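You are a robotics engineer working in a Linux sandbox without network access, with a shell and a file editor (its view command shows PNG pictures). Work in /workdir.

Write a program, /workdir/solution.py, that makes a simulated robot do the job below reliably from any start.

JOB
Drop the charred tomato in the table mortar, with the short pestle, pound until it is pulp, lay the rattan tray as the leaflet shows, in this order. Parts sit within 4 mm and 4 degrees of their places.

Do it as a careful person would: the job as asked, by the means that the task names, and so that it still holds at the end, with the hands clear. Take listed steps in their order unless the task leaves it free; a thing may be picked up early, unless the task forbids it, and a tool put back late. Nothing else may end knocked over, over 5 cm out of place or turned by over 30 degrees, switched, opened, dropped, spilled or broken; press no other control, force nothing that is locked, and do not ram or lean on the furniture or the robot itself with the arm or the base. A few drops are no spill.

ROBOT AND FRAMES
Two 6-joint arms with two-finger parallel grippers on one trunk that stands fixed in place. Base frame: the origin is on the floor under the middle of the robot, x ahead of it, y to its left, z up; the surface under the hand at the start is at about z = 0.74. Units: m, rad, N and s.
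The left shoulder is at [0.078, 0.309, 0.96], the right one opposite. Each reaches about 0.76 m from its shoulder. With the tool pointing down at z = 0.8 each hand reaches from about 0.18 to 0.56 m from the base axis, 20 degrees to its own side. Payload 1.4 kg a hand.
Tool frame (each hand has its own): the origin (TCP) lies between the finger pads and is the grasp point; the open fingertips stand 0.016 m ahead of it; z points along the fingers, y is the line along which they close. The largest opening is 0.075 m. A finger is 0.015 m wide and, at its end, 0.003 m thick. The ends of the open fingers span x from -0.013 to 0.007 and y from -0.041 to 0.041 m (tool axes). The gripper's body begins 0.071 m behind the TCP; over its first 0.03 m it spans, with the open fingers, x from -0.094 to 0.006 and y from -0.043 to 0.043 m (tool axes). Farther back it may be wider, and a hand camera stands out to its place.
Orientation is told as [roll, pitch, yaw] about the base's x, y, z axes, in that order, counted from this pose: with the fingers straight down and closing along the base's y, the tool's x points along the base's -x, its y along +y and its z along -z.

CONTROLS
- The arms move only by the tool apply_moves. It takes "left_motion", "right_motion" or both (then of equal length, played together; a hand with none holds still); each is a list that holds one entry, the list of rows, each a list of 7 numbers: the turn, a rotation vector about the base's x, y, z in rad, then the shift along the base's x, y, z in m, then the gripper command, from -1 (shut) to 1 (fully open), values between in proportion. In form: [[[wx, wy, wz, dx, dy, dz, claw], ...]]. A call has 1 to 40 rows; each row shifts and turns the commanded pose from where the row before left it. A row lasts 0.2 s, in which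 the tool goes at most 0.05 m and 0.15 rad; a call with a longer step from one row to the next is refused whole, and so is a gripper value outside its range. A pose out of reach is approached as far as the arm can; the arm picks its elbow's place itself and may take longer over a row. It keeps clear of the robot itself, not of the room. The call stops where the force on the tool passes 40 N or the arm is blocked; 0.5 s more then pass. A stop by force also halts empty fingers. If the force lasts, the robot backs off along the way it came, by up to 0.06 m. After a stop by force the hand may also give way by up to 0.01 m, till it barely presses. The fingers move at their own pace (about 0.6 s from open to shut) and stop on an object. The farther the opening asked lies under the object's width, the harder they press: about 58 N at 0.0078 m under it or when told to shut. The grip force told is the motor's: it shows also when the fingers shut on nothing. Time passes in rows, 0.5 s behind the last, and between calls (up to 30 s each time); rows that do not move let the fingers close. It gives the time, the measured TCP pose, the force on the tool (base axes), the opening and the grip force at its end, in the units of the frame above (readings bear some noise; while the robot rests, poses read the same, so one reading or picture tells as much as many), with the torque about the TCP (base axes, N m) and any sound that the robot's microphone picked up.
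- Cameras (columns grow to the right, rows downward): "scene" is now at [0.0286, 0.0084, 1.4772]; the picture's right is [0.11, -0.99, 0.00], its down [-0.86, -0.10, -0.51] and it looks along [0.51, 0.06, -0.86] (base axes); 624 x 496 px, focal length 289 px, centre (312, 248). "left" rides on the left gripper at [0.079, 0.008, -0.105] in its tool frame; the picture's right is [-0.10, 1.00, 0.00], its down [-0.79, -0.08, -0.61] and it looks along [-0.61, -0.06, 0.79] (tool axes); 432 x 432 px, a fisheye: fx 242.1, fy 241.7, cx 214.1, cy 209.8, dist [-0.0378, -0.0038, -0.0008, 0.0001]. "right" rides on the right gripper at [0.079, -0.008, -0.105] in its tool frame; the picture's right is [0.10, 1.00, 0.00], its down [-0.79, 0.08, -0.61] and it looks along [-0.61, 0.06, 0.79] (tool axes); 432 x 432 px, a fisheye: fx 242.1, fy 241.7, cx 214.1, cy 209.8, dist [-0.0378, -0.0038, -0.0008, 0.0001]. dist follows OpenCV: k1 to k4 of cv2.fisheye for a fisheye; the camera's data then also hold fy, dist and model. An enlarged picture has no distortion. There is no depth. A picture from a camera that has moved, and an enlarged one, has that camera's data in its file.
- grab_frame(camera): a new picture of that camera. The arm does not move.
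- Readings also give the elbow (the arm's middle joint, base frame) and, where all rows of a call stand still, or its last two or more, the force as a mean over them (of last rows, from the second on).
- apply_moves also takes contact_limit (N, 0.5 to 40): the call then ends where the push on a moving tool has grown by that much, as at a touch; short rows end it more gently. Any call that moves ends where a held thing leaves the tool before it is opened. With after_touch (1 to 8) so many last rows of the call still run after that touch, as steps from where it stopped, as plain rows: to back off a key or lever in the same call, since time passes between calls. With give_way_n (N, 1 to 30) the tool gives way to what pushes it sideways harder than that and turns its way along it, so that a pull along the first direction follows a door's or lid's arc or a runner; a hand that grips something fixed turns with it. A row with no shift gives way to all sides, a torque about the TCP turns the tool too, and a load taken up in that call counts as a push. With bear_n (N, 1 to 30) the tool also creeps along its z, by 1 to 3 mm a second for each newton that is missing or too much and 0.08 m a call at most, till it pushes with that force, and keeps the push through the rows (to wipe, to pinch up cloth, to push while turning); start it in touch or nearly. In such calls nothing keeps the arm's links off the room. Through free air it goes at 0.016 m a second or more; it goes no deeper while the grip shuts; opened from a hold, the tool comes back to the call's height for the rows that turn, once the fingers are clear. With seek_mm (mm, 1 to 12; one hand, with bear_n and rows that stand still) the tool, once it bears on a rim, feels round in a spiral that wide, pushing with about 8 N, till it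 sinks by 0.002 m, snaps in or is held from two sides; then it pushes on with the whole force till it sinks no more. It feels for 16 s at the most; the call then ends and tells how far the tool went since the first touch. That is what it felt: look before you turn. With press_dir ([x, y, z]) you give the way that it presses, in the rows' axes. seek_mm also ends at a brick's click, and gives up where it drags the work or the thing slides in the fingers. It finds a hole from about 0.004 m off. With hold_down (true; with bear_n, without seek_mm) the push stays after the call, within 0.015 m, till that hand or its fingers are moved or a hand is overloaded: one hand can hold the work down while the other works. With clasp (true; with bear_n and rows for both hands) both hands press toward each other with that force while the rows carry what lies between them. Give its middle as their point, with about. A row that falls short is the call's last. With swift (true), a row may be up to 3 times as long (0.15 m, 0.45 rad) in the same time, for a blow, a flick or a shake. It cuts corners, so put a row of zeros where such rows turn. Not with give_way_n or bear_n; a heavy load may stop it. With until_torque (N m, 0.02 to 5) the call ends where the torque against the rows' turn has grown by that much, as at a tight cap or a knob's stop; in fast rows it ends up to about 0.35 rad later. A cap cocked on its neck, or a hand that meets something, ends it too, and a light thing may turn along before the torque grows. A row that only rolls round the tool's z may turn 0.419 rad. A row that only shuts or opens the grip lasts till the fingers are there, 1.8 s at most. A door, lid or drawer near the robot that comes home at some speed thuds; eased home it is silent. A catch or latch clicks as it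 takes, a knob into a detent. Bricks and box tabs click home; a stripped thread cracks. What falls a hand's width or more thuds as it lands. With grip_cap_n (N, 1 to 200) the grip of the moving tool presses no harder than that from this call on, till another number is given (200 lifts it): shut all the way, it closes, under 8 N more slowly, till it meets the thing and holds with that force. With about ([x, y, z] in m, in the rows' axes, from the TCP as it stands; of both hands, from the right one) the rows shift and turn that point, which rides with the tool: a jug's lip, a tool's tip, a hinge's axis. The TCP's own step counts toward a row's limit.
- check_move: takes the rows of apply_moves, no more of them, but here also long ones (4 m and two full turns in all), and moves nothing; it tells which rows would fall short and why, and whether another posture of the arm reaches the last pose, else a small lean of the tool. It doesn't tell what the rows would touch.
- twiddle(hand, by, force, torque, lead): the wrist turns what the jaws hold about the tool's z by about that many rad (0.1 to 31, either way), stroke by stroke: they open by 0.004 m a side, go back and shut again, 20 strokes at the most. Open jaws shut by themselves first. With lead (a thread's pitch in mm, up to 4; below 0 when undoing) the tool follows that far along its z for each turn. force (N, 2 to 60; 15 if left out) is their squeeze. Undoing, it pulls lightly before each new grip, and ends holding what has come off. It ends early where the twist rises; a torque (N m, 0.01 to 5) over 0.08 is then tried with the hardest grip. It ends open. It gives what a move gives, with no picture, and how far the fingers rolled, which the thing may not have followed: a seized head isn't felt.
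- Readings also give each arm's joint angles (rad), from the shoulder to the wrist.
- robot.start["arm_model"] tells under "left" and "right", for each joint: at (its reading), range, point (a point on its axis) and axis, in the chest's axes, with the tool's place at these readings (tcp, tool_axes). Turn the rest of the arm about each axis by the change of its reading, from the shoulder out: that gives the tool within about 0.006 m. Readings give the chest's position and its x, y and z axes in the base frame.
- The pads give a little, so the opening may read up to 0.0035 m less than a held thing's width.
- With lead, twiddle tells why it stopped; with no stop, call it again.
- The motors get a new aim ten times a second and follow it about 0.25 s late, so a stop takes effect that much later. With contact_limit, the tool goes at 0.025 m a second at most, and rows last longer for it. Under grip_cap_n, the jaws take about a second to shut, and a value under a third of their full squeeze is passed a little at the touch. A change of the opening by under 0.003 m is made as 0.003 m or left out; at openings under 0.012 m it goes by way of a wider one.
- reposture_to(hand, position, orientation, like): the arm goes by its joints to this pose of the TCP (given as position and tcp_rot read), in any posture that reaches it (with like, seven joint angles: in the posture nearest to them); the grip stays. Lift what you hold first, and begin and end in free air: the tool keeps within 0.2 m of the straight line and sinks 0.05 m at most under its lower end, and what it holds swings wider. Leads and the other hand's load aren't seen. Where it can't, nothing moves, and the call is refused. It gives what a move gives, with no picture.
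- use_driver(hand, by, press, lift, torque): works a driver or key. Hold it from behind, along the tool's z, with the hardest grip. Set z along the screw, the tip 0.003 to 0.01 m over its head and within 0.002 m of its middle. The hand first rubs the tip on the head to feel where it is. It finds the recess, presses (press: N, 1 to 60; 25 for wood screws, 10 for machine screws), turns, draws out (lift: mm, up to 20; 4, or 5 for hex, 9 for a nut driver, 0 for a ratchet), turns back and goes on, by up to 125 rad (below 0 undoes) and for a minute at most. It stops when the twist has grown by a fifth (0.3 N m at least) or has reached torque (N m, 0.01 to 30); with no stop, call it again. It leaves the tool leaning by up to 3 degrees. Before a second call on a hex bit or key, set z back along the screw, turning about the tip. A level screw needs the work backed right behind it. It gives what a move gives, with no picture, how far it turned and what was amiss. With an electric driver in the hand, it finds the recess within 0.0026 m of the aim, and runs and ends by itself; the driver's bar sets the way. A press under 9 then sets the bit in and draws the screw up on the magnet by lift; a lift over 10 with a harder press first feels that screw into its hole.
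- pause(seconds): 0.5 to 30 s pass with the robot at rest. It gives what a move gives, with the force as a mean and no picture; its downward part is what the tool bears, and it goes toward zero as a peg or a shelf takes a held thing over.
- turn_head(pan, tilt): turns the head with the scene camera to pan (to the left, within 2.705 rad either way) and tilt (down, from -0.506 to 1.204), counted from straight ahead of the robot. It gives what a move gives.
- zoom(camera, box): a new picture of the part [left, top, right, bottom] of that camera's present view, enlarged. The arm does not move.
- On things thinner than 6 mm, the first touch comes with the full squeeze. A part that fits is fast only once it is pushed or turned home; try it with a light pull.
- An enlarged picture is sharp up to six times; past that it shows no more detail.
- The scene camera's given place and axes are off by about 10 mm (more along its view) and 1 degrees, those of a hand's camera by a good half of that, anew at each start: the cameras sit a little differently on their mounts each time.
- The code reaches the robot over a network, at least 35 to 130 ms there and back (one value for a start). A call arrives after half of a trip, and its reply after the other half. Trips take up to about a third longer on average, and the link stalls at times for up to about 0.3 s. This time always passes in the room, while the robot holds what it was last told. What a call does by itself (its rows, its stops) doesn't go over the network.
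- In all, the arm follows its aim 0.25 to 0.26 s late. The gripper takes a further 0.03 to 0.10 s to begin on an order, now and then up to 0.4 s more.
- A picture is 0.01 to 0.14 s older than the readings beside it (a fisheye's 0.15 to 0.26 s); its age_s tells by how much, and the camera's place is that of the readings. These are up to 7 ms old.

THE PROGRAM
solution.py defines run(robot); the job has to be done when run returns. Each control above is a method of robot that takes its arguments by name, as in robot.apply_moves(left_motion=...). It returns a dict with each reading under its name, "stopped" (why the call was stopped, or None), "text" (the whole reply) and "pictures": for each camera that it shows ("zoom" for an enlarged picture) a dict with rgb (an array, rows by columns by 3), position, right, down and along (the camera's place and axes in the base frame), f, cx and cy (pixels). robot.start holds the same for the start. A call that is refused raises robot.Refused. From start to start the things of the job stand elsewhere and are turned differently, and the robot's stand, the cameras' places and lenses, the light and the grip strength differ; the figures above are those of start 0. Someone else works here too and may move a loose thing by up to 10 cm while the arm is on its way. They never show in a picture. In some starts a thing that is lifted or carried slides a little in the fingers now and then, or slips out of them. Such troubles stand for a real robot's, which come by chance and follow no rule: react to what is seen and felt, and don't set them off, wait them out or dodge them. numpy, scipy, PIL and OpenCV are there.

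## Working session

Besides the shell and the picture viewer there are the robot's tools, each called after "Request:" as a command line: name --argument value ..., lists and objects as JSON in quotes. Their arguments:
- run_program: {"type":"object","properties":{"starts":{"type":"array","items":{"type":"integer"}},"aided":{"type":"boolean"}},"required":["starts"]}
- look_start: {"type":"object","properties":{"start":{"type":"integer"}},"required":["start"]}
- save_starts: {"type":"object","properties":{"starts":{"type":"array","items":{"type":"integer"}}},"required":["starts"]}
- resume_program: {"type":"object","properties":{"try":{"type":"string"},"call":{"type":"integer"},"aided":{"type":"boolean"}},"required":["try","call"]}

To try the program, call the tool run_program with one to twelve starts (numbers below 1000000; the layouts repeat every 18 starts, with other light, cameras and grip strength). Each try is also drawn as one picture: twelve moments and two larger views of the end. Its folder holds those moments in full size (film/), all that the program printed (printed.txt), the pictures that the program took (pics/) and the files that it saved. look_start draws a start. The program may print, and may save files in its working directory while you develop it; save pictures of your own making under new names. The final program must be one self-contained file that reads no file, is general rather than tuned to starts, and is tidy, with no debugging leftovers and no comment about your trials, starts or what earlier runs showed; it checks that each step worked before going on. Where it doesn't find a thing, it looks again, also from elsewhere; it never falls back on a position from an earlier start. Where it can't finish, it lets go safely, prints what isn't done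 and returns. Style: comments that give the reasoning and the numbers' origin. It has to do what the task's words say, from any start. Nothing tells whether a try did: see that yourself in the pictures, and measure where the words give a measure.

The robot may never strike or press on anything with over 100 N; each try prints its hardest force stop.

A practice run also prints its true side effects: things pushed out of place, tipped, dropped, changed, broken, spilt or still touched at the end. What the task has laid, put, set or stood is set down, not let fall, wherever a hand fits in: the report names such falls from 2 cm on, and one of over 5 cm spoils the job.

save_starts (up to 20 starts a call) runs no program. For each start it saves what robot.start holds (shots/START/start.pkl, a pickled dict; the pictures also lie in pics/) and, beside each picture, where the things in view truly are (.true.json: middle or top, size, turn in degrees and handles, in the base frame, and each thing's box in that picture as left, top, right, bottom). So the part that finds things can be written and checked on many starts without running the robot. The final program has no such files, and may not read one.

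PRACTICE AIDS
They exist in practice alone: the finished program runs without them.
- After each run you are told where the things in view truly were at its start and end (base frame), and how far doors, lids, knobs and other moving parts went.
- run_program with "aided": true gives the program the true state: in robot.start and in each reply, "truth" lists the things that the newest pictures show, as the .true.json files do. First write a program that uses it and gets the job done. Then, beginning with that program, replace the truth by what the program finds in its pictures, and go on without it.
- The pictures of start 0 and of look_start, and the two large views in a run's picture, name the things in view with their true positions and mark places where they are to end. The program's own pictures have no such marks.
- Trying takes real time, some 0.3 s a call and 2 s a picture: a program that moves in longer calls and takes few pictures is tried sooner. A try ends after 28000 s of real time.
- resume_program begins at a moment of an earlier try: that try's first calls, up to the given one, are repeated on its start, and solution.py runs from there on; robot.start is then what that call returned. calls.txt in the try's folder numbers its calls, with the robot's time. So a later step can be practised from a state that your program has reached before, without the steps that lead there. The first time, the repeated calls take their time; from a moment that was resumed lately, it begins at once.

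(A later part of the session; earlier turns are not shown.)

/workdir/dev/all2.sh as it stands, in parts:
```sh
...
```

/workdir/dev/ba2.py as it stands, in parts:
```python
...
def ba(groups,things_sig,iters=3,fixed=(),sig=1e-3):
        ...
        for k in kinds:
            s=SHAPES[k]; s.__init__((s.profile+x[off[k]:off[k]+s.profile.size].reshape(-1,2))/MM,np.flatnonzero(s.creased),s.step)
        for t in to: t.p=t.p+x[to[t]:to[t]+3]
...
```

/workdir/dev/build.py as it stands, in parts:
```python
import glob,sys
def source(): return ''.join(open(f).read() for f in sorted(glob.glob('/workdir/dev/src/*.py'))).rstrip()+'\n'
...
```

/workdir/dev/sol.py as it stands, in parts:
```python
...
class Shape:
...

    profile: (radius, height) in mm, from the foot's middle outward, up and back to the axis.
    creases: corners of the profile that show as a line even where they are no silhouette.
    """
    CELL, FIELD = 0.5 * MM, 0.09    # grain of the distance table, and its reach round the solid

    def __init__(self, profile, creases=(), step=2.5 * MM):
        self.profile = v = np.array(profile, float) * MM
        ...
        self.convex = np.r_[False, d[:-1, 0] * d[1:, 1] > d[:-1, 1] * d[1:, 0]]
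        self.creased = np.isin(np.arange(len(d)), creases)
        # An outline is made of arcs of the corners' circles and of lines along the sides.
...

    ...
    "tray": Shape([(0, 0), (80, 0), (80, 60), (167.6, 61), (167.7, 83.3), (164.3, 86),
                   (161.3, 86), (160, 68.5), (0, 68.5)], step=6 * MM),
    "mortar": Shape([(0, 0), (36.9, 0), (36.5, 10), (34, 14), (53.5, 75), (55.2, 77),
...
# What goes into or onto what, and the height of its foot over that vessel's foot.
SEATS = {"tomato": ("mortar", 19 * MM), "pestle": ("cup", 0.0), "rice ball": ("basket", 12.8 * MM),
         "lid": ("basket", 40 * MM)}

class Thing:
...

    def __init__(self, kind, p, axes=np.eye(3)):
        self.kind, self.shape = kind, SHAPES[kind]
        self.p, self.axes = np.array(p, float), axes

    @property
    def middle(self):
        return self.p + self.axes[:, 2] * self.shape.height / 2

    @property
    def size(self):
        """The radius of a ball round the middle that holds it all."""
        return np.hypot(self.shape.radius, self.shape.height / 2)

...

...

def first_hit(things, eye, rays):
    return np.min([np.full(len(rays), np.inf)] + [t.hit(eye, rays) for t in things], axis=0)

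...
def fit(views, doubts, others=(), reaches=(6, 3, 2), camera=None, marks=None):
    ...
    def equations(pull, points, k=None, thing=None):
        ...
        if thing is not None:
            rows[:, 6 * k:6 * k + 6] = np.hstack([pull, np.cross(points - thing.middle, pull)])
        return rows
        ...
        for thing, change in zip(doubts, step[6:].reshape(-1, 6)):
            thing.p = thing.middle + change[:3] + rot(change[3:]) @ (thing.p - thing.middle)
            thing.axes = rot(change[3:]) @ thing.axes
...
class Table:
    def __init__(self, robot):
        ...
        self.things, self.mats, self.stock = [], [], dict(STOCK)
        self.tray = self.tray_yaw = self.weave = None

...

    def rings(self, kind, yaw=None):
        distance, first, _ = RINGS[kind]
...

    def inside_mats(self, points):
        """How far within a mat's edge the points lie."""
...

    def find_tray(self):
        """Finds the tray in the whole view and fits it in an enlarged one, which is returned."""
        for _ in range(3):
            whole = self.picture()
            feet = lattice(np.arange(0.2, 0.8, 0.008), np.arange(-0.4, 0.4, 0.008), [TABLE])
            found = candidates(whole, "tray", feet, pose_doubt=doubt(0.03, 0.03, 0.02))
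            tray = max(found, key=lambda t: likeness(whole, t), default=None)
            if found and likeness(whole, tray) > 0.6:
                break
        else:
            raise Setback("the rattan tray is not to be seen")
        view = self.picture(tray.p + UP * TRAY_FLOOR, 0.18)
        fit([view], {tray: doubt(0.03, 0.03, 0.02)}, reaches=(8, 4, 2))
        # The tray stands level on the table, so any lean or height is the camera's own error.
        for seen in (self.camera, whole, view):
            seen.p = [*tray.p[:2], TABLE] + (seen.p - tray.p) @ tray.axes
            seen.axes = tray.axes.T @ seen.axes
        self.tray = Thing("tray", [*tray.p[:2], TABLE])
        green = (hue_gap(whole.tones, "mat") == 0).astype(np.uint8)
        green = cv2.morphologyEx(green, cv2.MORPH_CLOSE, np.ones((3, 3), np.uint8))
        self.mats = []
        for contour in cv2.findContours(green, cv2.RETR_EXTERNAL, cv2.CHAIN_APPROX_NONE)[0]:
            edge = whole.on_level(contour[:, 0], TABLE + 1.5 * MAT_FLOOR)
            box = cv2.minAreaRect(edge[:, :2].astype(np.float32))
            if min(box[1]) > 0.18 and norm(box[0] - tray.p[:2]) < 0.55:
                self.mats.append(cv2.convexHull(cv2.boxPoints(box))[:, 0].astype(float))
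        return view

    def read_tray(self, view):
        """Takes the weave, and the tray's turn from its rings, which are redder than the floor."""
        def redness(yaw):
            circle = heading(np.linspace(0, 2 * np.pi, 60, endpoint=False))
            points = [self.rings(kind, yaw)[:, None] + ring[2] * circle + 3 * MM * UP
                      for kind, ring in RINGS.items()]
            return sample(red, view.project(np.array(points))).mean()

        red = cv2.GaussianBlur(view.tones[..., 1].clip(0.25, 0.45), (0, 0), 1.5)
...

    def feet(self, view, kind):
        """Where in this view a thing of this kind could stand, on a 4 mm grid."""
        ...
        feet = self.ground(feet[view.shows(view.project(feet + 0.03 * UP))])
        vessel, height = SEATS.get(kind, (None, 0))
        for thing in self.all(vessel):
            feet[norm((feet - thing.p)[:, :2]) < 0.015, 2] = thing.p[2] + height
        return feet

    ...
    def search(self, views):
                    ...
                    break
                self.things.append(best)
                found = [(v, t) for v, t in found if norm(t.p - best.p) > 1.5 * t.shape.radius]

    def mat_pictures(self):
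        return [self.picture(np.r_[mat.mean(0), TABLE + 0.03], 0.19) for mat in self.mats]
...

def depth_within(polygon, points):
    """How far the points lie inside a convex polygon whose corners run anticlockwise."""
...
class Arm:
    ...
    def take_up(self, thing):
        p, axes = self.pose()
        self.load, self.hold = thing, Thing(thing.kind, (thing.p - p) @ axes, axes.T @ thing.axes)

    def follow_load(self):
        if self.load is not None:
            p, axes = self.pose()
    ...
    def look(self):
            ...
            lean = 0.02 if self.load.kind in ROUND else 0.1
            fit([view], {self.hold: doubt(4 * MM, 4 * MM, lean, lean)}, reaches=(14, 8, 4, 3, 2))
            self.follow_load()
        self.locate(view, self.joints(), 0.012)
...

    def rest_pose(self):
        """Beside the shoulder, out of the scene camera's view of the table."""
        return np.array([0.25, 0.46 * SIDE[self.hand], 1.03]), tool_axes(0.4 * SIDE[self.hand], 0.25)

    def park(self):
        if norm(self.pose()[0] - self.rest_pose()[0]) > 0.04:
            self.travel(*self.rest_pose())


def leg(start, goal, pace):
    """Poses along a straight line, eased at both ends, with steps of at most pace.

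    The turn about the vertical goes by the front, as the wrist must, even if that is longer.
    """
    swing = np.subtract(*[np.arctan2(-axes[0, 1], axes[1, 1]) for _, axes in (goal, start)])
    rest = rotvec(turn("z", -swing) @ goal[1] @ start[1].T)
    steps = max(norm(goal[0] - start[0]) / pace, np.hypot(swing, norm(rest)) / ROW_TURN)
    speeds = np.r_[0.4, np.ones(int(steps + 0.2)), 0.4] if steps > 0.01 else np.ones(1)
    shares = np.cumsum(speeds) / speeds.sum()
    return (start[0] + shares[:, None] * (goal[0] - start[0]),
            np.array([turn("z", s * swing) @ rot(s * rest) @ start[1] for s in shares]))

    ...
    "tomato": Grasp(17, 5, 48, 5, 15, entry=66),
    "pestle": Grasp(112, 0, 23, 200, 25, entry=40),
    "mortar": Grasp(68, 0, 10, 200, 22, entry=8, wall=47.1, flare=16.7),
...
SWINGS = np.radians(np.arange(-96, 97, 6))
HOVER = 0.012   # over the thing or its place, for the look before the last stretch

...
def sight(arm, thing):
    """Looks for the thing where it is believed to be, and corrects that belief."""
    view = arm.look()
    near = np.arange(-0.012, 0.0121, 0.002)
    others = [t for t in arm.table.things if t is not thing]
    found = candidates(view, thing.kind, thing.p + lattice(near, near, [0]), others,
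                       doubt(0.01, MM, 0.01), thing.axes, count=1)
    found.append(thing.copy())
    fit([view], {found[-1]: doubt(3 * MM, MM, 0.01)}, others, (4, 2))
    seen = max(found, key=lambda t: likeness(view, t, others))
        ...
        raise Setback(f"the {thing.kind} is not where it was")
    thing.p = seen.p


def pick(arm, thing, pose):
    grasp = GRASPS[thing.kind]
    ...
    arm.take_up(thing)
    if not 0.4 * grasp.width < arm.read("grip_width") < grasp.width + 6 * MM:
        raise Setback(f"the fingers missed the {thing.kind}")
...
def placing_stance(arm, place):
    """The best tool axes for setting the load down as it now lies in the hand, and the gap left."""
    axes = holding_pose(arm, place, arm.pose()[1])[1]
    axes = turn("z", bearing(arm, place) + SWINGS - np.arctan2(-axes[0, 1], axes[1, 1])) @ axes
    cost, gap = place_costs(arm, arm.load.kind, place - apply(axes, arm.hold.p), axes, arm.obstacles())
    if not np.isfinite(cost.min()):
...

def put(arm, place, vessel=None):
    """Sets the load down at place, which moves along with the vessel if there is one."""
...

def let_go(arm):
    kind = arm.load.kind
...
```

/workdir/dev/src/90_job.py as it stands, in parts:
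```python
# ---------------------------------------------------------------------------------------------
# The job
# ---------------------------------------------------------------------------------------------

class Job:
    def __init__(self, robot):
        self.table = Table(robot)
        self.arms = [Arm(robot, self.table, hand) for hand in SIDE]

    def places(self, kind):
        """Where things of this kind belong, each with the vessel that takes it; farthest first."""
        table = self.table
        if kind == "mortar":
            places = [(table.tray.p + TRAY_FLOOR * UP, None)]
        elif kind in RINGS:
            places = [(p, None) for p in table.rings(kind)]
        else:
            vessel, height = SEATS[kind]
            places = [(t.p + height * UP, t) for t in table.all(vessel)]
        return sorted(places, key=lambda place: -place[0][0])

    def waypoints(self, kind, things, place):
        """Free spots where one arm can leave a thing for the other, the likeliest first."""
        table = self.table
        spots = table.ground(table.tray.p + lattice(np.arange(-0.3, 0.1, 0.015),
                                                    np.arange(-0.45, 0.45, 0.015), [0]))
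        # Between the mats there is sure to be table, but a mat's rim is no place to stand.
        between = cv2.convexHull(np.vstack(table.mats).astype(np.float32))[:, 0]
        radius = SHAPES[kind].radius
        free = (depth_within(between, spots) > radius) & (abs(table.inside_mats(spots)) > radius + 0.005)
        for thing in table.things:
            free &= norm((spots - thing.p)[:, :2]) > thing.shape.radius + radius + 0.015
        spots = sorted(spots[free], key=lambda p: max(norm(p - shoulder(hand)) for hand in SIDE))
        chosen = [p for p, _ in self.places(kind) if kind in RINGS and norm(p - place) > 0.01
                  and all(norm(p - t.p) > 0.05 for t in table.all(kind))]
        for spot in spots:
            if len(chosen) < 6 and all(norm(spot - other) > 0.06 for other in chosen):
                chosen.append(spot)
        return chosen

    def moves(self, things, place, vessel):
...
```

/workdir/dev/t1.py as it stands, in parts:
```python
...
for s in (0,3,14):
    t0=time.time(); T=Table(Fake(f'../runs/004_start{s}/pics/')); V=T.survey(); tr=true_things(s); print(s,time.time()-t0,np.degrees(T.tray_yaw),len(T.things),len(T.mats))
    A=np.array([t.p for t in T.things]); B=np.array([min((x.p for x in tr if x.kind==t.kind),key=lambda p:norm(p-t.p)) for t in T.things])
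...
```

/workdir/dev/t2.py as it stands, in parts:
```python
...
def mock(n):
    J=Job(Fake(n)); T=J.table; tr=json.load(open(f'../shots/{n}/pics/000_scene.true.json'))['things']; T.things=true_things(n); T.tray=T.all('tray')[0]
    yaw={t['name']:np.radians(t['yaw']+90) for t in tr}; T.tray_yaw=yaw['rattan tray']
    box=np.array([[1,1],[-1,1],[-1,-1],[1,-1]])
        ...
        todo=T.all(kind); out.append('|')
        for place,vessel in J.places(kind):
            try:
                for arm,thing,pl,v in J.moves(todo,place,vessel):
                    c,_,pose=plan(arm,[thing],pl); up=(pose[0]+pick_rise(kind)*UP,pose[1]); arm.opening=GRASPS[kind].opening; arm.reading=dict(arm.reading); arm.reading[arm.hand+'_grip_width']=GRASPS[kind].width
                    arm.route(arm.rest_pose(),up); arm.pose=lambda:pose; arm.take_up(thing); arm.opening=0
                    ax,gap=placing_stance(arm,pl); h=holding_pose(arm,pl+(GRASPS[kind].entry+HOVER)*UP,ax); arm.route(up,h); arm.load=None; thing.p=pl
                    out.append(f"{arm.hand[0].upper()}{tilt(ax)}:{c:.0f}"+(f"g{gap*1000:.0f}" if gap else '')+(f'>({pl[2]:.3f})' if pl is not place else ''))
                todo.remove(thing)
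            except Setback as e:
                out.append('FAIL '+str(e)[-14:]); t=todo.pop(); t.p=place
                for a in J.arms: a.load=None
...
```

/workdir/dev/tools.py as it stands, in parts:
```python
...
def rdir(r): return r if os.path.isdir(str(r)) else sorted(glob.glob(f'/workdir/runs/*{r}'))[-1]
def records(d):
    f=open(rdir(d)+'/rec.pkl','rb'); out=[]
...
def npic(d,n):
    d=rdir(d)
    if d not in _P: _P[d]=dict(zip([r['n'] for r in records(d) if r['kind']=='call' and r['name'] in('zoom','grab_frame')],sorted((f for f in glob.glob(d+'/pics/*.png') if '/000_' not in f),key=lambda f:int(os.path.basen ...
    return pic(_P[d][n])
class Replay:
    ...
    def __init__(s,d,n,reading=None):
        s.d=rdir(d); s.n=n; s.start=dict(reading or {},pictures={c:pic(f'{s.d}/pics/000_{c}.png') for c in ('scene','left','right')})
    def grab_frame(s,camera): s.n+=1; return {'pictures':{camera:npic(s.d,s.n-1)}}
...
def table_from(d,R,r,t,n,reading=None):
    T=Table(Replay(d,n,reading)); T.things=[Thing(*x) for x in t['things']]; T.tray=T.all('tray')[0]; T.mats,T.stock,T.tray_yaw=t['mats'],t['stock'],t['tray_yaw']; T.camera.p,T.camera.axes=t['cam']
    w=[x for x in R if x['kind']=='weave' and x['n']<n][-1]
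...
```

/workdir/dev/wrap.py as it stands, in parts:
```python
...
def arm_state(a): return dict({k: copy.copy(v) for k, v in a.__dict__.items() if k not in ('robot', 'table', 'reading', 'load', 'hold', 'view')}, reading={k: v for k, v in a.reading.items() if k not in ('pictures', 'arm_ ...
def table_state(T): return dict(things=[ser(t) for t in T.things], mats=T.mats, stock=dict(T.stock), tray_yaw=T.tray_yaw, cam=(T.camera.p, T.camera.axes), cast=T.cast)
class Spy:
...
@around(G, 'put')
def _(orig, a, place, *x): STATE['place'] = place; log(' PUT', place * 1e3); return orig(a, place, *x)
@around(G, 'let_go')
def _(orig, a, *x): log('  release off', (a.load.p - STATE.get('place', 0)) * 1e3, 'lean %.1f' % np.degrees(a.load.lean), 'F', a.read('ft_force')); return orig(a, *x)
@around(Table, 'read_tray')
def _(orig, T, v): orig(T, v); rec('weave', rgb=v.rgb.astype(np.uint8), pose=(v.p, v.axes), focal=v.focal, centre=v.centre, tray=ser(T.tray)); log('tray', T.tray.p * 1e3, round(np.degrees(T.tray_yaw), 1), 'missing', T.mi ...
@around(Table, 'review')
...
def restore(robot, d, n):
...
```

View /tmp/a.png

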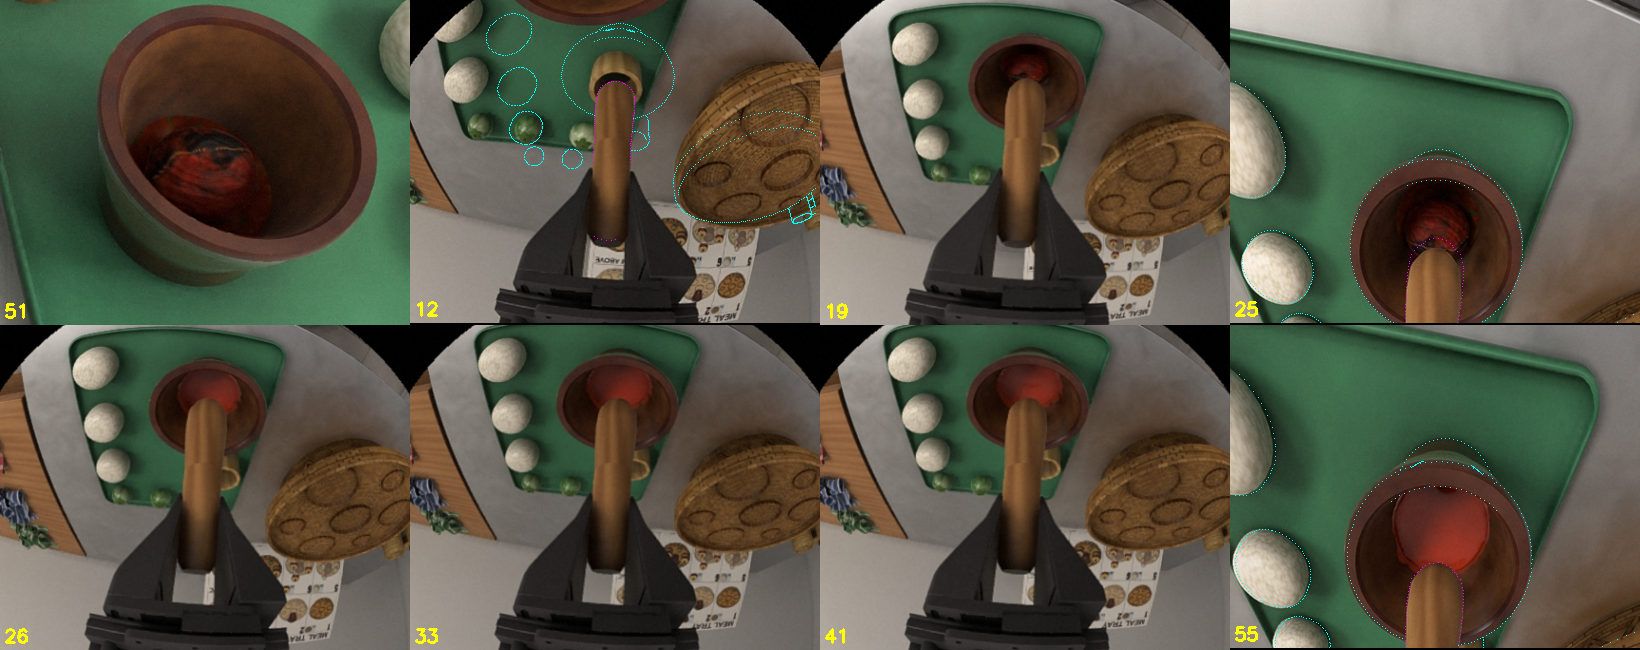

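```bash
cd /workdir/dev
python - <<'EOF'
from ed import *
# hinge for held things
sub("        self.p, self.axes = np.array(p, float), axes\n","        self.p, self.axes = np.array(p, float), axes\n        self.in_tool_frame = False\n")
sub('''    @property
    def size(self):''','''    @property
    def hinge(self):
        """The point about which it is likeliest to turn: between the fingers if it is held."""
        return np.zeros(3) if self.in_tool_frame else self.middle

    @property
    def size(self):''')
sub("np.cross(points - thing.middle, pull)","np.cross(points - thing.hinge, pull)")
sub("thing.p = thing.middle + change[:3] + rot(change[3:]) @ (thing.p - thing.middle)","thing.p = thing.hinge + change[:3] + rot(change[3:]) @ (thing.p - thing.hinge)")
sub("axes.T @ thing.axes)\n\n    def follow_load","axes.T @ thing.axes)\n        self.hold.in_tool_frame = True\n\n    def follow_load")
sub('''def first_hit(''','''class Place:
    """Where a part's foot belongs: at an offset from the vessel that takes it, or from the base."""

    def __init__(self, vessel, offset):
        self.vessel, self.offset = vessel, offset

    @property
    def p(self):
        return self.offset if self.vessel is None else self.vessel.p + self.vessel.axes @ self.offset


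def first_hit(''')
sub('''SEATS = {"tomato": ("mortar", 19 * MM), "pestle": ("cup", 0.0), "rice ball": ("basket", 12.8 * MM),
         "lid": ("basket", 40 * MM)}''','''SEATS = {"tomato": ("mortar", 18 * MM), "pestle": ("cup", 0.0), "mortar": ("tray", TRAY_FLOOR),
         "aubergine": ("tray", TRAY_FLOOR), "basket": ("tray", TRAY_FLOOR),
         "rice ball": ("basket", 13 * MM), "lid": ("basket", 40 * MM)}''')
sub("self.tray = self.tray_yaw = self.weave = None","self.tray, self.weave, self.lost = Thing(\"tray\", [0, 0, TABLE]), None, []")
span("    def rings(self","    def inside_mats",'''    def places(self, kind):
        """Where things of this kind belong, the farthest first, so that none is in another's way."""
        vessel, height = SEATS[kind]
        offsets = ring_middles(kind) if kind in RINGS else [np.zeros(3)]
        places = [Place(t, offset + height * UP) for t in self.all(vessel) for offset in offsets]
        return sorted(places, key=lambda place: -place.p[0])

''')
span("    def find_tray(self):","    def feet(self",'''    def find_tray(self):
        """Finds the tray and the mats in the whole view, and returns an enlargement of the tray."""
        feet = lattice(np.arange(0.2, 0.8, 0.008), np.arange(-0.4, 0.4, 0.008), [TABLE])
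        for _ in range(3):
            whole = self.picture()
            found = candidates(whole, "tray", feet)
            tray = max(found, key=lambda t: likeness(whole, t), default=None)
            if found and likeness(whole, tray) > 0.33:
                break
        else:
            raise Setback("the rattan tray is not to be seen")
        self.tray.p = tray.p
        green = (hue_gap(whole.tones, "mat") == 0).astype(np.uint8)
        green = cv2.morphologyEx(green, cv2.MORPH_CLOSE, np.ones((3, 3), np.uint8))
        self.mats = []
        for contour in cv2.findContours(green, cv2.RETR_EXTERNAL, cv2.CHAIN_APPROX_NONE)[0]:
            edge = whole.on_level(contour[:, 0], TABLE + 1.5 * MAT_FLOOR)
            box = cv2.minAreaRect(edge[:, :2].astype(np.float32))
            if min(box[1]) > 0.18 and norm(box[0] - tray.p[:2]) < 0.55:
                self.mats.append(cv2.convexHull(cv2.boxPoints(box))[:, 0].astype(float))
        return self.tray_picture()

    def read_tray(self, view):
        """Takes the weave, and the tray's turn from its rings, which are redder than the floor."""
        def redness(yaw):
            return sample(red, view.project(self.tray.p + rings @ turn("z", -yaw))).mean()

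        circle = heading(np.linspace(0, 2 * np.pi, 60, endpoint=False))
        rings = np.array([ring_middles(kind)[:, None] + ring[2] * circle + (TRAY_FLOOR + 3 * MM) * UP
                          for kind, ring in RINGS.items()])
        red = cv2.GaussianBlur(view.tones[..., 1].clip(0.28, 0.42), (0, 0), 1.5)
        rough = max(np.radians(np.arange(-60, 60)), key=redness)
        self.tray.axes = turn("z", max(rough + np.radians(np.arange(-1, 1, 0.1)), key=redness))
        self.weave = Weave(view, self.tray)

''')
sub('''        vessel, height = SEATS.get(kind, (None, 0))
        for thing in self.all(vessel):
            feet[norm((feet - thing.p)[:, :2]) < 0.015, 2] = thing.p[2] + height
''','''        for place in self.places(kind) if kind in SEATS else ():
            feet[norm((feet - place.p)[:, :2]) < 0.015, 2] = place.p[2]
''')
sub('''                self.things.append(best)
''','''                self.enter(best)
''')
span("    def mat_pictures(self):","def depth_within",'''    def enter(self, found):
        """Lists a thing.  If one like it was lost, it is that one, which plans may refer to."""
        thing = min((t for t in self.lost if t.kind == found.kind),
                    key=lambda t: norm(t.p - found.p), default=found)
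        thing.p, thing.axes = found.p, found.axes
        self.things.append(thing)
        self.lost = [t for t in self.lost if t is not thing]

    def lose(self, thing):
        self.things.remove(thing)
        self.lost.append(thing)

    def tray_picture(self):
        return self.picture(self.tray.p + 0.085 * UP, 0.18)

    def mat_pictures(self):
        return [self.picture(np.r_[mat.mean(0), TABLE + 0.03], 0.19) for mat in self.mats]

    def survey(self):
        """The first look: finds everything, and the scene camera's own errors.

        The parts are of known size and stand level, so what they seem to lean or float is the
        camera's error.  The tray tells it roughly, all parts together finely.
        """
        views, self.things = [self.find_tray()], [self.tray]
        for reaches in ((12, 6, 3, 2), (2, 2)):
            fit(views, {t: STANDING for t in self.things if t.kind != "tomato"}, reaches=reaches,
                camera=(self.tray.p, doubt(1e-6, 0.02, 0.02)))
            self.camera.p, self.camera.axes = views[0].p, views[0].axes
            if len(views) == 1:
                views = [self.find_tray()] + self.mat_pictures()
                fit(views[:1], {self.tray: STANDING})
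                self.search(views[1:])
        self.read_tray(views[0])

    def review(self, held=()):
        """Measures every part again, and looks for those that are no longer where they were."""
        view = self.tray_picture()
        marks = self.weave.marks(view, self.things, 3 * MM)
        if marks is None or np.median(norm(view.project(marks[0]) - marks[1])) > 0.6:
            view = self.find_tray()
            fit([view], {self.tray: STANDING})
            self.read_tray(view)
        views = [view] + self.mat_pictures()
        for thing in [t for t in self.things[1:] if t not in held]:
            view = max(views, key=lambda v: len(visible_outline(v, thing)[0]))
            if not view.shows(view.project(thing.middle)):
                view = self.picture(thing.middle, 0.15)
                views.append(view)
            shown = [len(visible_outline(view, thing, others)[0]) for others in (self.things, ())]
            if shown[0] < 15:
                continue
            seen, others = thing.copy(), [t for t in self.things if t is not thing]
            fit([view], {seen: doubt(3 * MM, 0.01 * MM)}, others, (5, 3, 2))
            if likeness(view, seen, others) > 0.45:
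                thing.p = seen.p
            elif shown[0] > 0.7 * shown[1] or cover(view, thing, others) < 0.5:
                self.lose(thing)
        self.search(views)
        for side in (1, -1):
            if self.missing():
                self.search([self.picture(self.tray.p + [-0.03, 0.35 * side, 0], 0.3)])


def ring_middles(kind):
    distance, first, _ = RINGS[kind]
    return distance * heading(first + np.arange(3) * 2 * np.pi / 3)


''')
sub('''            fit([view], {self.hold: doubt(4 * MM, 4 * MM, lean, lean)}, reaches=(14, 8, 4, 3, 2))
''','''            # It may have slid; if the wide search explains the picture no better, it has not.
            fits = [self.hold.copy(), self.hold.copy()]
            for held, reaches in zip(fits, ((3, 2), (16, 10, 6, 3, 2))):
                held.in_tool_frame = True
                fit([view], {held: doubt(3 * MM, 3 * MM, lean, lean)}, reaches=reaches)
            self.hold = fits[int(support(view, fits[1]) > support(view, fits[0]) + 0.03)]
''')
sub("        self.hold.in_tool_frame = True\n\n    def follow_load","\n    def follow_load")
span("    def rest_pose(self):","def leg(",'''    def rest_pose(self):
        """Beside the shoulder, out of the scene camera's view of the table; a load stays upright."""
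        azimuth = 0.4 * SIDE[self.hand]
        axes = tool_axes(azimuth, 0.25) if self.load is None else swung(self.pose()[1], azimuth)
        return np.array([0.25, 0.46 * SIDE[self.hand], 1.03 if self.load is None else 0.98]), axes

    def park(self):
        if norm(self.pose()[0] - self.rest_pose()[0]) > 0.04:
            self.travel(*self.rest_pose())


def azimuth_of(axes):
    return np.arctan2(-axes[0, 1], axes[1, 1])


def swung(axes, azimuth):
    """The tool's axes turned about the vertical to this azimuth."""
    return turn("z", azimuth - azimuth_of(axes)) @ axes


''')
sub("swing = np.subtract(*[np.arctan2(-axes[0, 1], axes[1, 1]) for _, axes in (goal, start)])","swing = azimuth_of(goal[1]) - azimuth_of(start[1])")
sub('''    axes = holding_pose(arm, place, arm.pose()[1])[1]
    axes = turn("z", bearing(arm, place) + SWINGS - np.arctan2(-axes[0, 1], axes[1, 1])) @ axes
''','''    axes = swung(holding_pose(arm, place, arm.pose()[1])[1], bearing(arm, place) + SWINGS)
''')
sub('"pestle": Grasp(112, 0, 23, 200, 25,','"pestle": Grasp(108, 0, 23, 200, 10,')
sub('''    view = arm.look()
    near = np.arange(-0.012, 0.0121, 0.002)
    others = [t for t in arm.table.things if t is not thing]
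''','''    view = arm.look()
    others = [t for t in arm.table.things if t is not thing]
    if thing is None or (thing.kind == "tray" and arm.table.weave.marks(view, arm.table.things, 3 * MM)):
        return
    near = np.arange(-0.012, 0.0121, 0.002)
''')
sub('''    thing.p = seen.p


def pick''','''    if thing.kind != "tray":
        thing.p = np.r_[seen.p[:2], thing.p[2]]


def pick''')
sub("doubt(0.01, MM, 0.01), thing.axes","doubt(0.01, 0.3 * MM, 0.005), thing.axes"); sub("doubt(3 * MM, MM, 0.01)}","doubt(3 * MM, 0.3 * MM, 0.005)}")
span("def put(arm","def let_go",'''def put(arm, place, axes=None):
    """Sets the load down.  It is lined up just over the rim, so that the last stretch is short."""
    thing, entry, gap = arm.load, GRASPS[arm.load.kind].entry, 0
    if axes is None:
        axes, gap = placing_stance(arm, place.p)
    arm.travel(*holding_pose(arm, place.p + (entry + HOVER) * UP, axes))
    for attempt in range(4):
        sight(arm, place.vessel)
        if attempt and norm((thing.p - place.p)[:2]) < 1.2 * MM:
            break
        gate = holding_pose(arm, place.p + (entry + 4 * MM) * UP, axes)
        if not attempt:
            arm.glide(*gate)
        arm.settle(*gate, 0.7 * MM, arm.hold.p)
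    arm.glide(*holding_pose(arm, place.p + gap * UP, axes), pace=0.008)
    let_go(arm)
    thing.p, thing.axes = np.r_[thing.p[:2], place.p[2]], np.eye(3)


def pound(arm, mortar):
    """Strikes till the pestle goes down to the middle of the floor, where the tomato was."""
    floor = Place(mortar, SEATS["tomato"][1] * UP)
    axes = placing_stance(arm, floor.p + 0.03 * UP)[0]
    arm.travel(*holding_pose(arm, mortar.p + (mortar.shape.height + HOVER) * UP, axes))
    for blow in range(24):
        if blow % 2 == 0:
            sight(arm, mortar)
        raised = holding_pose(arm, floor.p + STROKE * UP, axes)
        arm.settle(*raised, 2 * MM, arm.hold.p)
        arm.play([np.r_[0, 0, 0, -STROKE * UP], np.zeros(6)], swift=True)
        left = arm.load.p - floor.p
        arm.follow(arm.solve(*leg(arm.pose(), (raised[0] + 3 * MM * UP, raised[1]), 0.03)))
        if left[2] < 7 * MM and norm(left[:2]) < 0.01:
            break
    arm.glide(*holding_pose(arm, mortar.p + (mortar.shape.height + HOVER) * UP, axes))


''')
sub("HOVER = 0.012 ","STROKE = 0.07   # of a blow: half of it to gather speed, half through the tomato\nHOVER = 0.012 ")
open('src/90_job.py','w').write('''# ---------------------------------------------------------------------------------------------
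# The job
# ---------------------------------------------------------------------------------------------

LEAFLET = ("mortar", "aubergine", "basket", "rice ball", "lid")  # its steps 2 to 6
CENTRED = 3.2 * MM  # the 4 mm asked for, less what the scene camera may be off


class Job:
    def __init__(self, robot):
        self.table = Table(robot)
        self.arms = [Arm(robot, self.table, hand) for hand in SIDE]

    def prepare(self):
        for arm in self.arms:
            arm.park()
        self.table.survey()
        for arm in self.arms:
            arm.calibrate()
            arm.park()
        self.review()

    def review(self):
        """Clears the scene camera's view and looks.  The hands look for whatever it misses."""
        table = self.table
        for arm in self.arms:
            arm.park()
        table.review([arm.load for arm in self.arms])
        for spot in [np.r_[mat.mean(0), TABLE] for mat in table.mats] + [table.tray.p]:
            arm = min(self.arms, key=lambda a: norm(shoulder(a.hand) - spot))
            if table.missing() and arm.load is None:
                axes = tool_axes(bearing(arm, spot), 0.2)
                arm.travel(arm.within_reach(spot + [-0.02, 0, 0.22], axes), axes)
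                table.search([arm.look()])
                arm.park()

    def waypoints(self, kind, place):
        """Free places where one arm can leave a thing for the other, the likeliest first."""
        table = self.table
        spots = table.ground(table.tray.p + lattice(np.arange(-0.3, 0.1, 0.015),
                                                    np.arange(-0.45, 0.45, 0.015), [0]))
        # Between the mats there is sure to be table, but a mat's rim is no place to stand.
        between = cv2.convexHull(np.vstack(table.mats).astype(np.float32))[:, 0]
        radius = SHAPES[kind].radius
        free = (depth_within(between, spots) > radius) & (abs(table.inside_mats(spots)) > radius + 0.015)
        for thing in table.things:
            free &= norm((spots - thing.p)[:, :2]) > thing.shape.radius + radius + 0.015
        chosen = [ring for ring in table.places(kind) if kind in RINGS and norm(ring.p - place.p) > 0.01
                  and all(norm(ring.p - t.p) > 0.06 for t in table.things[1:])]
        for spot in sorted(spots[free], key=lambda p: max(norm(p - shoulder(hand)) for hand in SIDE)):
            if len(chosen) < 6 and all(norm(spot - other.p) > 0.06 for other in chosen):
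                chosen.append(Place(None, spot))
        return chosen

    def moves(self, things, place):
        """The moves that bring one of the things to place: one, or two if it has to change hands."""
        options = []
        for arm in self.arms:
            cost, thing, _ = plan(arm, things, place.p)
            options.append((cost, [(arm, thing, place)]))
        if not np.isfinite(min(cost for cost, _ in options)):
            for spot in self.waypoints(things[0].kind, place):
                for giver, taker in (self.arms, self.arms[::-1]):
                    cost, thing, _ = plan(giver, things, spot.p)
                    if thing is not None:
                        origin, thing.p = thing.p, spot.p
                        cost += plan(taker, [thing], place.p)[0]
                        thing.p = origin
                        options.append((cost, [(giver, thing, spot), (taker, thing, place)]))
        cost, moves = min(options, key=lambda option: option[0])
        if not np.isfinite(cost):
            raise Setback(f"no arm can bring a {things[0].kind} to its place")
        return moves

    def carry(self, things, place):
        for arm, thing, spot in self.moves(things, place):
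            pose = plan(arm, [thing], spot.p)[2]
            if pose is None or thing in self.table.lost:
                raise Setback(f"the {thing.kind} cannot be taken over")
            pick(arm, thing, pose)
            self.persist(arm, put, spot)
            self.review()

    def persist(self, arm, action, *arguments):
        """Does something with the load.  If its goal has moved, looks for that and goes on."""
        for _ in range(2):
            try:
                return action(arm, *arguments)
            except Setback as setback:
                if not arm.holds_load():
                    raise
                print(f"Looking again: {setback}.")
                self.review()
        return action(arm, *arguments)

    def recover(self):
        for arm in self.arms:
            if arm.load is not None:
                if arm.holds_load():
                    put(arm, self.waypoints(arm.load.kind, Place(None, np.zeros(3)))[0])
                else:
                    self.table.lose(arm.load)
                    let_go(arm)
        self.review()

    def attempt(self, step, *arguments, times):
        """Repeats a step till it reports that it is done."""
        for _ in range(times):
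            try:
                if step(*arguments):
                    return True
            except Setback as setback:
                print(f"Trying again: {setback}.")
                self.recover()
        return False

    def lay(self, kind):
        """Brings one thing of this kind to a place that lacks one; True if none does."""
        allowed = 0.015 if kind in ("tomato", "pestle") else CENTRED
        things, empty = self.table.all(kind), []
        for place in self.table.places(kind):
            seated = [t for t in things if norm(t.p - place.p) < allowed]
            things = [t for t in things if t not in seated]
            empty += [] if seated else [place]
        if not empty:
            return True
        if not things:
            raise Setback(f"no {kind} is to be seen")
        for place in empty:
            askew = [t for t in things if norm((t.p - place.p)[:2]) < 2 * t.shape.radius]
            if askew:
                return self.carry(askew, place)
        return self.carry(things, empty[0])

    def make_pulp(self):
        table = self.table
        pestle, mortar = table.all("pestle")[0], table.all("mortar")[0]
        for tomato in table.all("tomato"):
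            table.lose(tomato)
        table.stock["tomato"] = 0
        above = mortar.p + 0.05 * UP
        arm = self.moves([pestle], Place(None, above))[0][0]
        pose = plan(arm, [pestle], above)[2]
        pick(arm, pestle, pose)
        self.persist(arm, pound, mortar)
        self.persist(arm, put, table.places("pestle")[0], pose[1])
        self.review()
        table.picture(mortar.middle, 0.08)
        return True


def run(robot):
    job = Job(robot)
    job.prepare()
    job.attempt(job.lay, "tomato", times=5)
    job.attempt(job.make_pulp, times=3)
    for kind in LEAFLET:
        if not job.attempt(job.lay, kind, times=7):
            print("Not done:", kind)
''')
sub('''    def follow_load(self):''','''    def holds_load(self):
        return self.load is not None and self.read("grip_width") > 0.3 * GRASPS[self.load.kind].width

    def follow_load(self):''')
sub('''if not 0.4 * grasp.width < arm.read("grip_width") < grasp.width + 6 * MM:''','''if not arm.holds_load() or arm.read("grip_width") > grasp.width + 8 * MM:''')
s=open('wrap.py').read()
s=s.replace("tray_yaw=T.tray_yaw, ","").replace("round(np.degrees(T.tray_yaw), 1)","round(np.degrees(rotvec(T.tray.axes)[2]), 1)").replace("T.mats, T.stock, T.tray_yaw = t['mats'], t['stock'], t['tray_yaw']","T.mats, T.stock = t['mats'], t['stock']")
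s=s.replace("STATE['place'] = place; log(' PUT', place * 1e3)","STATE['place'] = place; log(' PUT', place.p * 1e3)").replace("STATE.get('place', 0)","STATE.get('place', a.load).p")
s=s.replace("def records(d):","""@around(Setback, '__init__')
def _(orig, s, m): orig(s, m); log('SETBACK', m)
@around(Arm, 'play')
def _(orig, a, rows, **k):
    orig(a, rows, **k)
    if k.get('swift'): log('  blow', (a.load.p - a.table.all('mortar')[0].p) * 1e3, a.read('ft_force'))
@around(Job, 'lay')
def _(orig, j, kind):
    r = orig(j, kind)
    if r: log('DONE', kind, *[min(((t.p - pl.p) * 1e3 for t in j.table.all(kind)), key=norm) for pl in j.table.places(kind)])
    return r
def records(d):""")
s=s.replace("    j = Job(robot); T = j.table; t = s['table']","    open('parent.txt', 'w').write(d)\n    j = Job(robot); T = j.table; t = s['table']")
open('wrap.py','w').write(s)
s=open('tools.py').read()
s=s.replace("T.mats,T.stock,T.tray_yaw=t['mats'],t['stock'],t['tray_yaw']","T.mats,T.stock=t['mats'],t['stock']")
s=s.replace("if '/000_' not in f),key=lambda f:int(os.path.basename(f).split('_')[0]))))","if '/000_' not in f),key=lambda f:-int(os.path.basename(f).split('_')[0]))))").replace("r['name'] in('zoom','grab_frame')],","r['name'] in('zoom','grab_frame')][::-1],")
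s=s.replace("s.n=n; s.start=","s.n=n; root=open(s.d+'/parent.txt').read() if os.path.exists(s.d+'/parent.txt') else s.d; s.start=").replace("pic(f'{s.d}/pics/000_","pic(f'{root}/pics/000_")
open('tools.py','w').write(s)
s=open('t1.py').read().replace("V=T.survey()","T.survey(); T.review(); V=[T.tray_picture()]+T.mat_pictures()").replace("T.tray_yaw","rotvec(T.tray.axes)[2]"); s=s[:s.index("    if s!=3")]; open('t1.py','w').write(s)
s=open('t2.py').read().replace("T.tray_yaw=yaw['rattan tray']","T.tray.axes=turn('z',yaw['rattan tray'])").replace("for place,vessel in J.places(kind)","for place in T.places(kind)").replace("for arm,thing,pl,v in J.moves(todo,place,vessel):\n                    c,","for arm,thing,PL in J.moves(todo,place):\n                    pl=PL.p; c,").replace("if pl is not place","if PL is not place").replace("t.p=place","t.p=place.p"); open('t2.py','w').write(s)
EOF
python t1.py | cut -c1-700; sh all2.sh;  python build.py wrap.py
```

```text
0 [0.54 0.04] | R15:4g12 | R37:1 | R24:0>(0.808) L24:0 R27:0 R24:0 | L45:1 L27:0 L27:0 | R15:0g3>(0.740) L48:21g36 R36:17g33 R12:15g30 | L51:1 L15:0 L30:0 17
1 [0.48 0.04] | R15:4g12 | R37:1 | R21:0>(0.808) L21:0 R18:0 R21:0 | L33:0 L27:0 L27:0 | R45:17g33 R30:17g33 R9:14g30 | L48:1 L15:0 L21:0 12
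2 [0.52 0.04] | R15:4g12 | R37:1 | R27:0 R21:0>(0.808) L21:0 R21:0 | L39:1 L27:0 L27:0 | R51:24g36 R9:15g30 R33:17g33 | L48:1 L27:0 L15:0 15
3 [0.41 0.09] | R15:4g12 | L37:1 | R18:0>(0.808) L21:0 R18:0 R18:0 | L27:0 L27:0 L27:0 | R36:17g33 R33:17g33 R9:14g30 | L21:0 L15:0 L15:0 20
4 [0.47 0.05] | R15:4g12 | R37:1 | R21:0>(0.745) L18:0 R18:0 R21:0 | L30:0 L27:0 L27:0 | R45:17g33 R30:17g33 R9:14g30 | L33:1 L15:0 L21:0 18
5 [0.48 0.05] | R15:4g12 | R37:1 | R21:0>(0.808) L21:0 R18:0 R21:0 | L30:0 L27:0 L27:0 | R45:17g33 R30:17g33 R9:14g30 | L36:1 L15:0 L21:0 18
6 [0.52 0.09] | R15:4g12 | L37:1 | R24:0>(0.745) L18:0 R30:0 R24:0 | L39:1 L27:0 L27:0 | R18:0g3>(0.740) L39:17g33 R45:17g33 R15:15g30 | L48:1 L15:0 L30:0 21
7 [0.48 0.  ] | R15:4g12 | R37:1 | R21:0>(0.808) L21:0 R18:0 R21:0 | L36:0 L27:0 L27:0 | R39:17g33 R24:15g30 R9:14g30 | L48:1 L15:0 L27:0 16
8 [0.44 0.05] | R15:4g12 | R37:1 | R18:0>(0.745) L21:0 R18:0 R21:0 | L27:0 L27:0 L27:0 | R36:17g33 R27:15g30 R9:14g30 | L30:0 L15:0 L15:0 19
9 [0.49 0.04] | R15:4g12 | R37:1 | R21:0 R21:0>(0.808) L21:0 R21:0 | L36:0 L27:0 L27:0 | R45:18g33 R9:14g30 R33:17g33 | L48:1 L21:0 L21:0 14
10 [0.51 0.05] | R15:4g12 | R37:1 | R27:0 R24:0>(0.745) L21:0 R27:0 | L39:1 L27:0 L27:0 | R51:23g36 R9:15g30 R36:17g33 | L48:1 L24:0 L33:0 14
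11 [ 0.53 -0.1 ] | R15:4g12 | R37:1 | R39:1 R24:0 R27:0 | R39:1 L27:0 L42:1 | R42:17g33 R18:15g30 R15:15g30 | L15:0>(0.740) R48:1 L21:0 L48:1 15
12 [0.53 0.05] | R15:4g12 | R37:1 | R24:0>(0.808) L21:0 R30:0 R24:0 | L45:1 L27:0 L27:0 | R15:0g3>(0.740) L45:19g33 R39:17g33 R12:15g30 | L48:1 L15:0 L27:0 23
13 [0.5 0.1] | R15:4g12 | R37:1 | R27:0 R27:0>(0.745) L18:0 R27:0 | L30:0 L27:0 L27:0 | R21:0g3>(0.740) L33:17g33 R12:15g30 R42:17g33 | L33:1 L15:0 L27:0 21
14 [0.53 0.09] | R15:4g12 | R37:1 | R24:0>(0.745) L21:0 R30:0 R27:0 | L42:1 L27:0 L27:0 | R18:0g3>(0.740) L45:18g33 R45:18g33 R15:15g30 | L48:1 L15:0 L30:0 22
15 [0.48 0.1 ] | R15:4g12 | L37:1 | R18:0>(0.745) L18:0 R24:0 R21:0 | L27:0 L27:0 L27:0 | L45:18g33 R39:17g33 R9:15g30 | L33:0 L15:0 L21:0 17
16 [0.48 0.  ] | R15:4g12 | R37:1 | R21:0>(0.808) L21:0 R18:0 R21:0 | L36:0 L27:0 L27:0 | R39:17g33 R24:15g30 R9:14g30 | L48:1 L15:0 L27:0 17
17 [0.43 0.05] | R15:4g12 | L37:1 | R18:0>(0.745) L18:0 R18:0 R21:0 | L27:0 L27:0 L27:0 | R36:17g33 R24:15g30 R9:14g30 | L27:0 L15:0 L15:0 20Traceback (most recent call last):
  File "/workdir/dev/t1.py", line 10, in <module>
    t0=time.time(); T=Table(Fake(f'../runs/004_start{s}/pics/')); T.survey(); T.review(); V=[T.tray_picture()]+T.mat_pictures(); tr=true_things(s); print(s,time.time()-t0,np.degrees(rotvec(T.tray.axes)[2]),len(T.things),len(T.mats))
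                                                                  ~~~~~~~~^^
  File "/workdir/dev/sol.py", line 770, in survey
    views, self.things = [self.find_tray()], [self.tray]
                          ~~~~~~~~~~~~~~^^
  File "/workdir/dev/sol.py", line 699, in find_tray
    raise Setback("the rattan tray is not to be seen")
sol.Setback: the rattan tray is not to be seen
```

```bash
cd /workdir/dev
cat > /tmp/v.py <<'EOF'
import sys; sys.path.insert(0,'/workdir/dev')
from tools import *
d='../runs/004_start0/pics/'; whole=View(pic(d+'002_scene.png'),colour_cast(pic(d+'000_scene.png')['rgb']))
feet = lattice(np.arange(0.2, 0.8, 0.008), np.arange(-0.4, 0.4, 0.008), [TABLE])
F=candidates(whole, "tray", feet); print([(t.p*1000,support(whole,t),cover(whole,t)) for t in F[:2]])
mont([overlay(whole,F[:1],3)[480:860,740:1180]],1)
EOF
python /tmp/v.py
```

```text
[(array([513.8 ,  42.87, 740.  ]), np.float64(0.2396694214876033), np.float64(1.0)), (array([452.53, 385.92, 740.  ]), np.float64(0.0860655737704918), np.float64(0.41333333333333333))]
```

View /tmp/a.png

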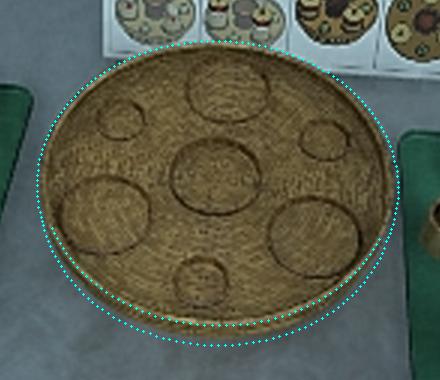

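```bash
cd /workdir/dev
python - <<'EOF'
from ed import *
sub('''            found = candidates(whole, "tray", feet)
''','''            found = candidates(whole, "tray", feet, pose_doubt=doubt(0.03, 0.03))
''')
sub("likeness(whole, tray) > 0.33","likeness(whole, tray) > 0.45")
sub("        self.tray.p = tray.p\n","        self.tray.p = whole.on_level(whole.project(tray.p), TABLE)\n")
sub('''no silhouette.
''','''no silhouette.
    faint: corners that do not show, since the same material lies behind them.
''')
sub("creases=(), step","creases=(), faint=(), step")
sub("        self.creased = ","        self.convex[list(faint)] = False\n        self.creased = ")
sub("(0, 68.5)], step=6 * MM)","(0, 68.5)], faint=(6,), step=6 * MM)")
EOF
sed -i 's/np.flatnonzero(s.creased),s.step/np.flatnonzero(s.creased),(6,) if k=="tray" else (),s.step/' ba2.py
python t1.py | cut -c1-700;  python build.py wrap.py
```

```text
0 5.467177867889404 -0.5000000000005915 17 2
scale 0.9997421411182763 rot -0.09895130787867223
tray 0.4,-0.4 s1.00 c1.00 | mort 0.9,-0.3 s0.82 c0.85 | cup 0.1,-0.6 s1.00 c0.99 | pest 0.4,-0.7 s0.87 c1.00 | bask 0.2,-0.0 s0.93 c0.87 | bask 0.2,-0.4 s0.93 c0.93 | bask 0.1,0.2 s0.93 c0.96 | lid -0.3,0.5 s0.78 c0.96 | lid 0.0,0.3 s0.74 c0.95 | lid -0.0,0.7 s0.72 c0.94 | rice 0.4,-0.1 s1.00 c1.00 | rice 0.2,0.1 s1.00 c1.00 | rice -0.1,0.3 s1.00 c1.00 | toma -2.1,-0.3 s1.00 c0.77 | aube -0.5,0.1 s0.90 c1.00 | aube 0.2,0.4 s0.85 c0.83 | aube -0.1,0.1 s0.77 c1.00
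3 5.4183831214904785 -2.4999999999998073 17 2
scale 0.9994249982392437 rot -0.7012037122441007
tray -0.5,-1.0 s1.00 c1.00 | mort 0.7,-1.0 s0.87 c0.90 | cup 0.5,-0.3 s1.00 c1.00 | pest 0.5,-0.5 s0.86 c0.98 | bask -0.2,0.4 s0.94 c0.93 | bask 0.3,0.2 s0.93 c0.97 | bask 0.3,0.5 s0.91 c0.89 | lid -0.2,1.0 s0.84 c0.96 | lid 0.3,0.8 s0.82 c0.91 | lid 0.1,-0.1 s0.76 c0.97 | rice 0.5,-0.1 s1.00 c1.00 | rice 0.4,-0.3 s1.00 c1.00 | rice -0.4,0.1 s1.00 c1.00 | toma -1.3,0.4 s1.00 c0.77 | aube -0.6,-0.5 s0.87 c0.99 | aube -0.3,0.1 s0.81 c0.99 | aube 0.0,0.4 s0.81 c0.90
14 6.028937578201294 -4.700000000000078 16 2
scale 0.9993245764176907 rot -0.11103820019125754
tray -0.6,-1.0 s1.00 c1.00 | mort 0.1,-0.6 s0.83 c0.88 | cup 0.6,-0.3 s1.00 c0.95 | pest 0.8,-0.4 s0.88 c0.99 | bask -0.4,0.1 s0.93 c0.93 | bask -0.2,0.3 s0.93 c0.89 | bask 0.3,0.0 s0.90 c0.95 | lid 0.6,0.4 s0.75 c0.91 | lid -0.4,0.3 s0.76 c0.95 | lid 0.4,1.3 s0.72 c0.93 | rice 0.3,-0.4 s1.00 c1.00 | rice -0.2,0.5 s1.00 c1.00 | rice 0.7,-0.2 s1.00 c1.00 | toma -1.8,0.5 s1.00 c0.78 | aube 0.0,-0.5 s0.84 c0.98 | aube -0.3,-0.1 s0.81 c0.81
```

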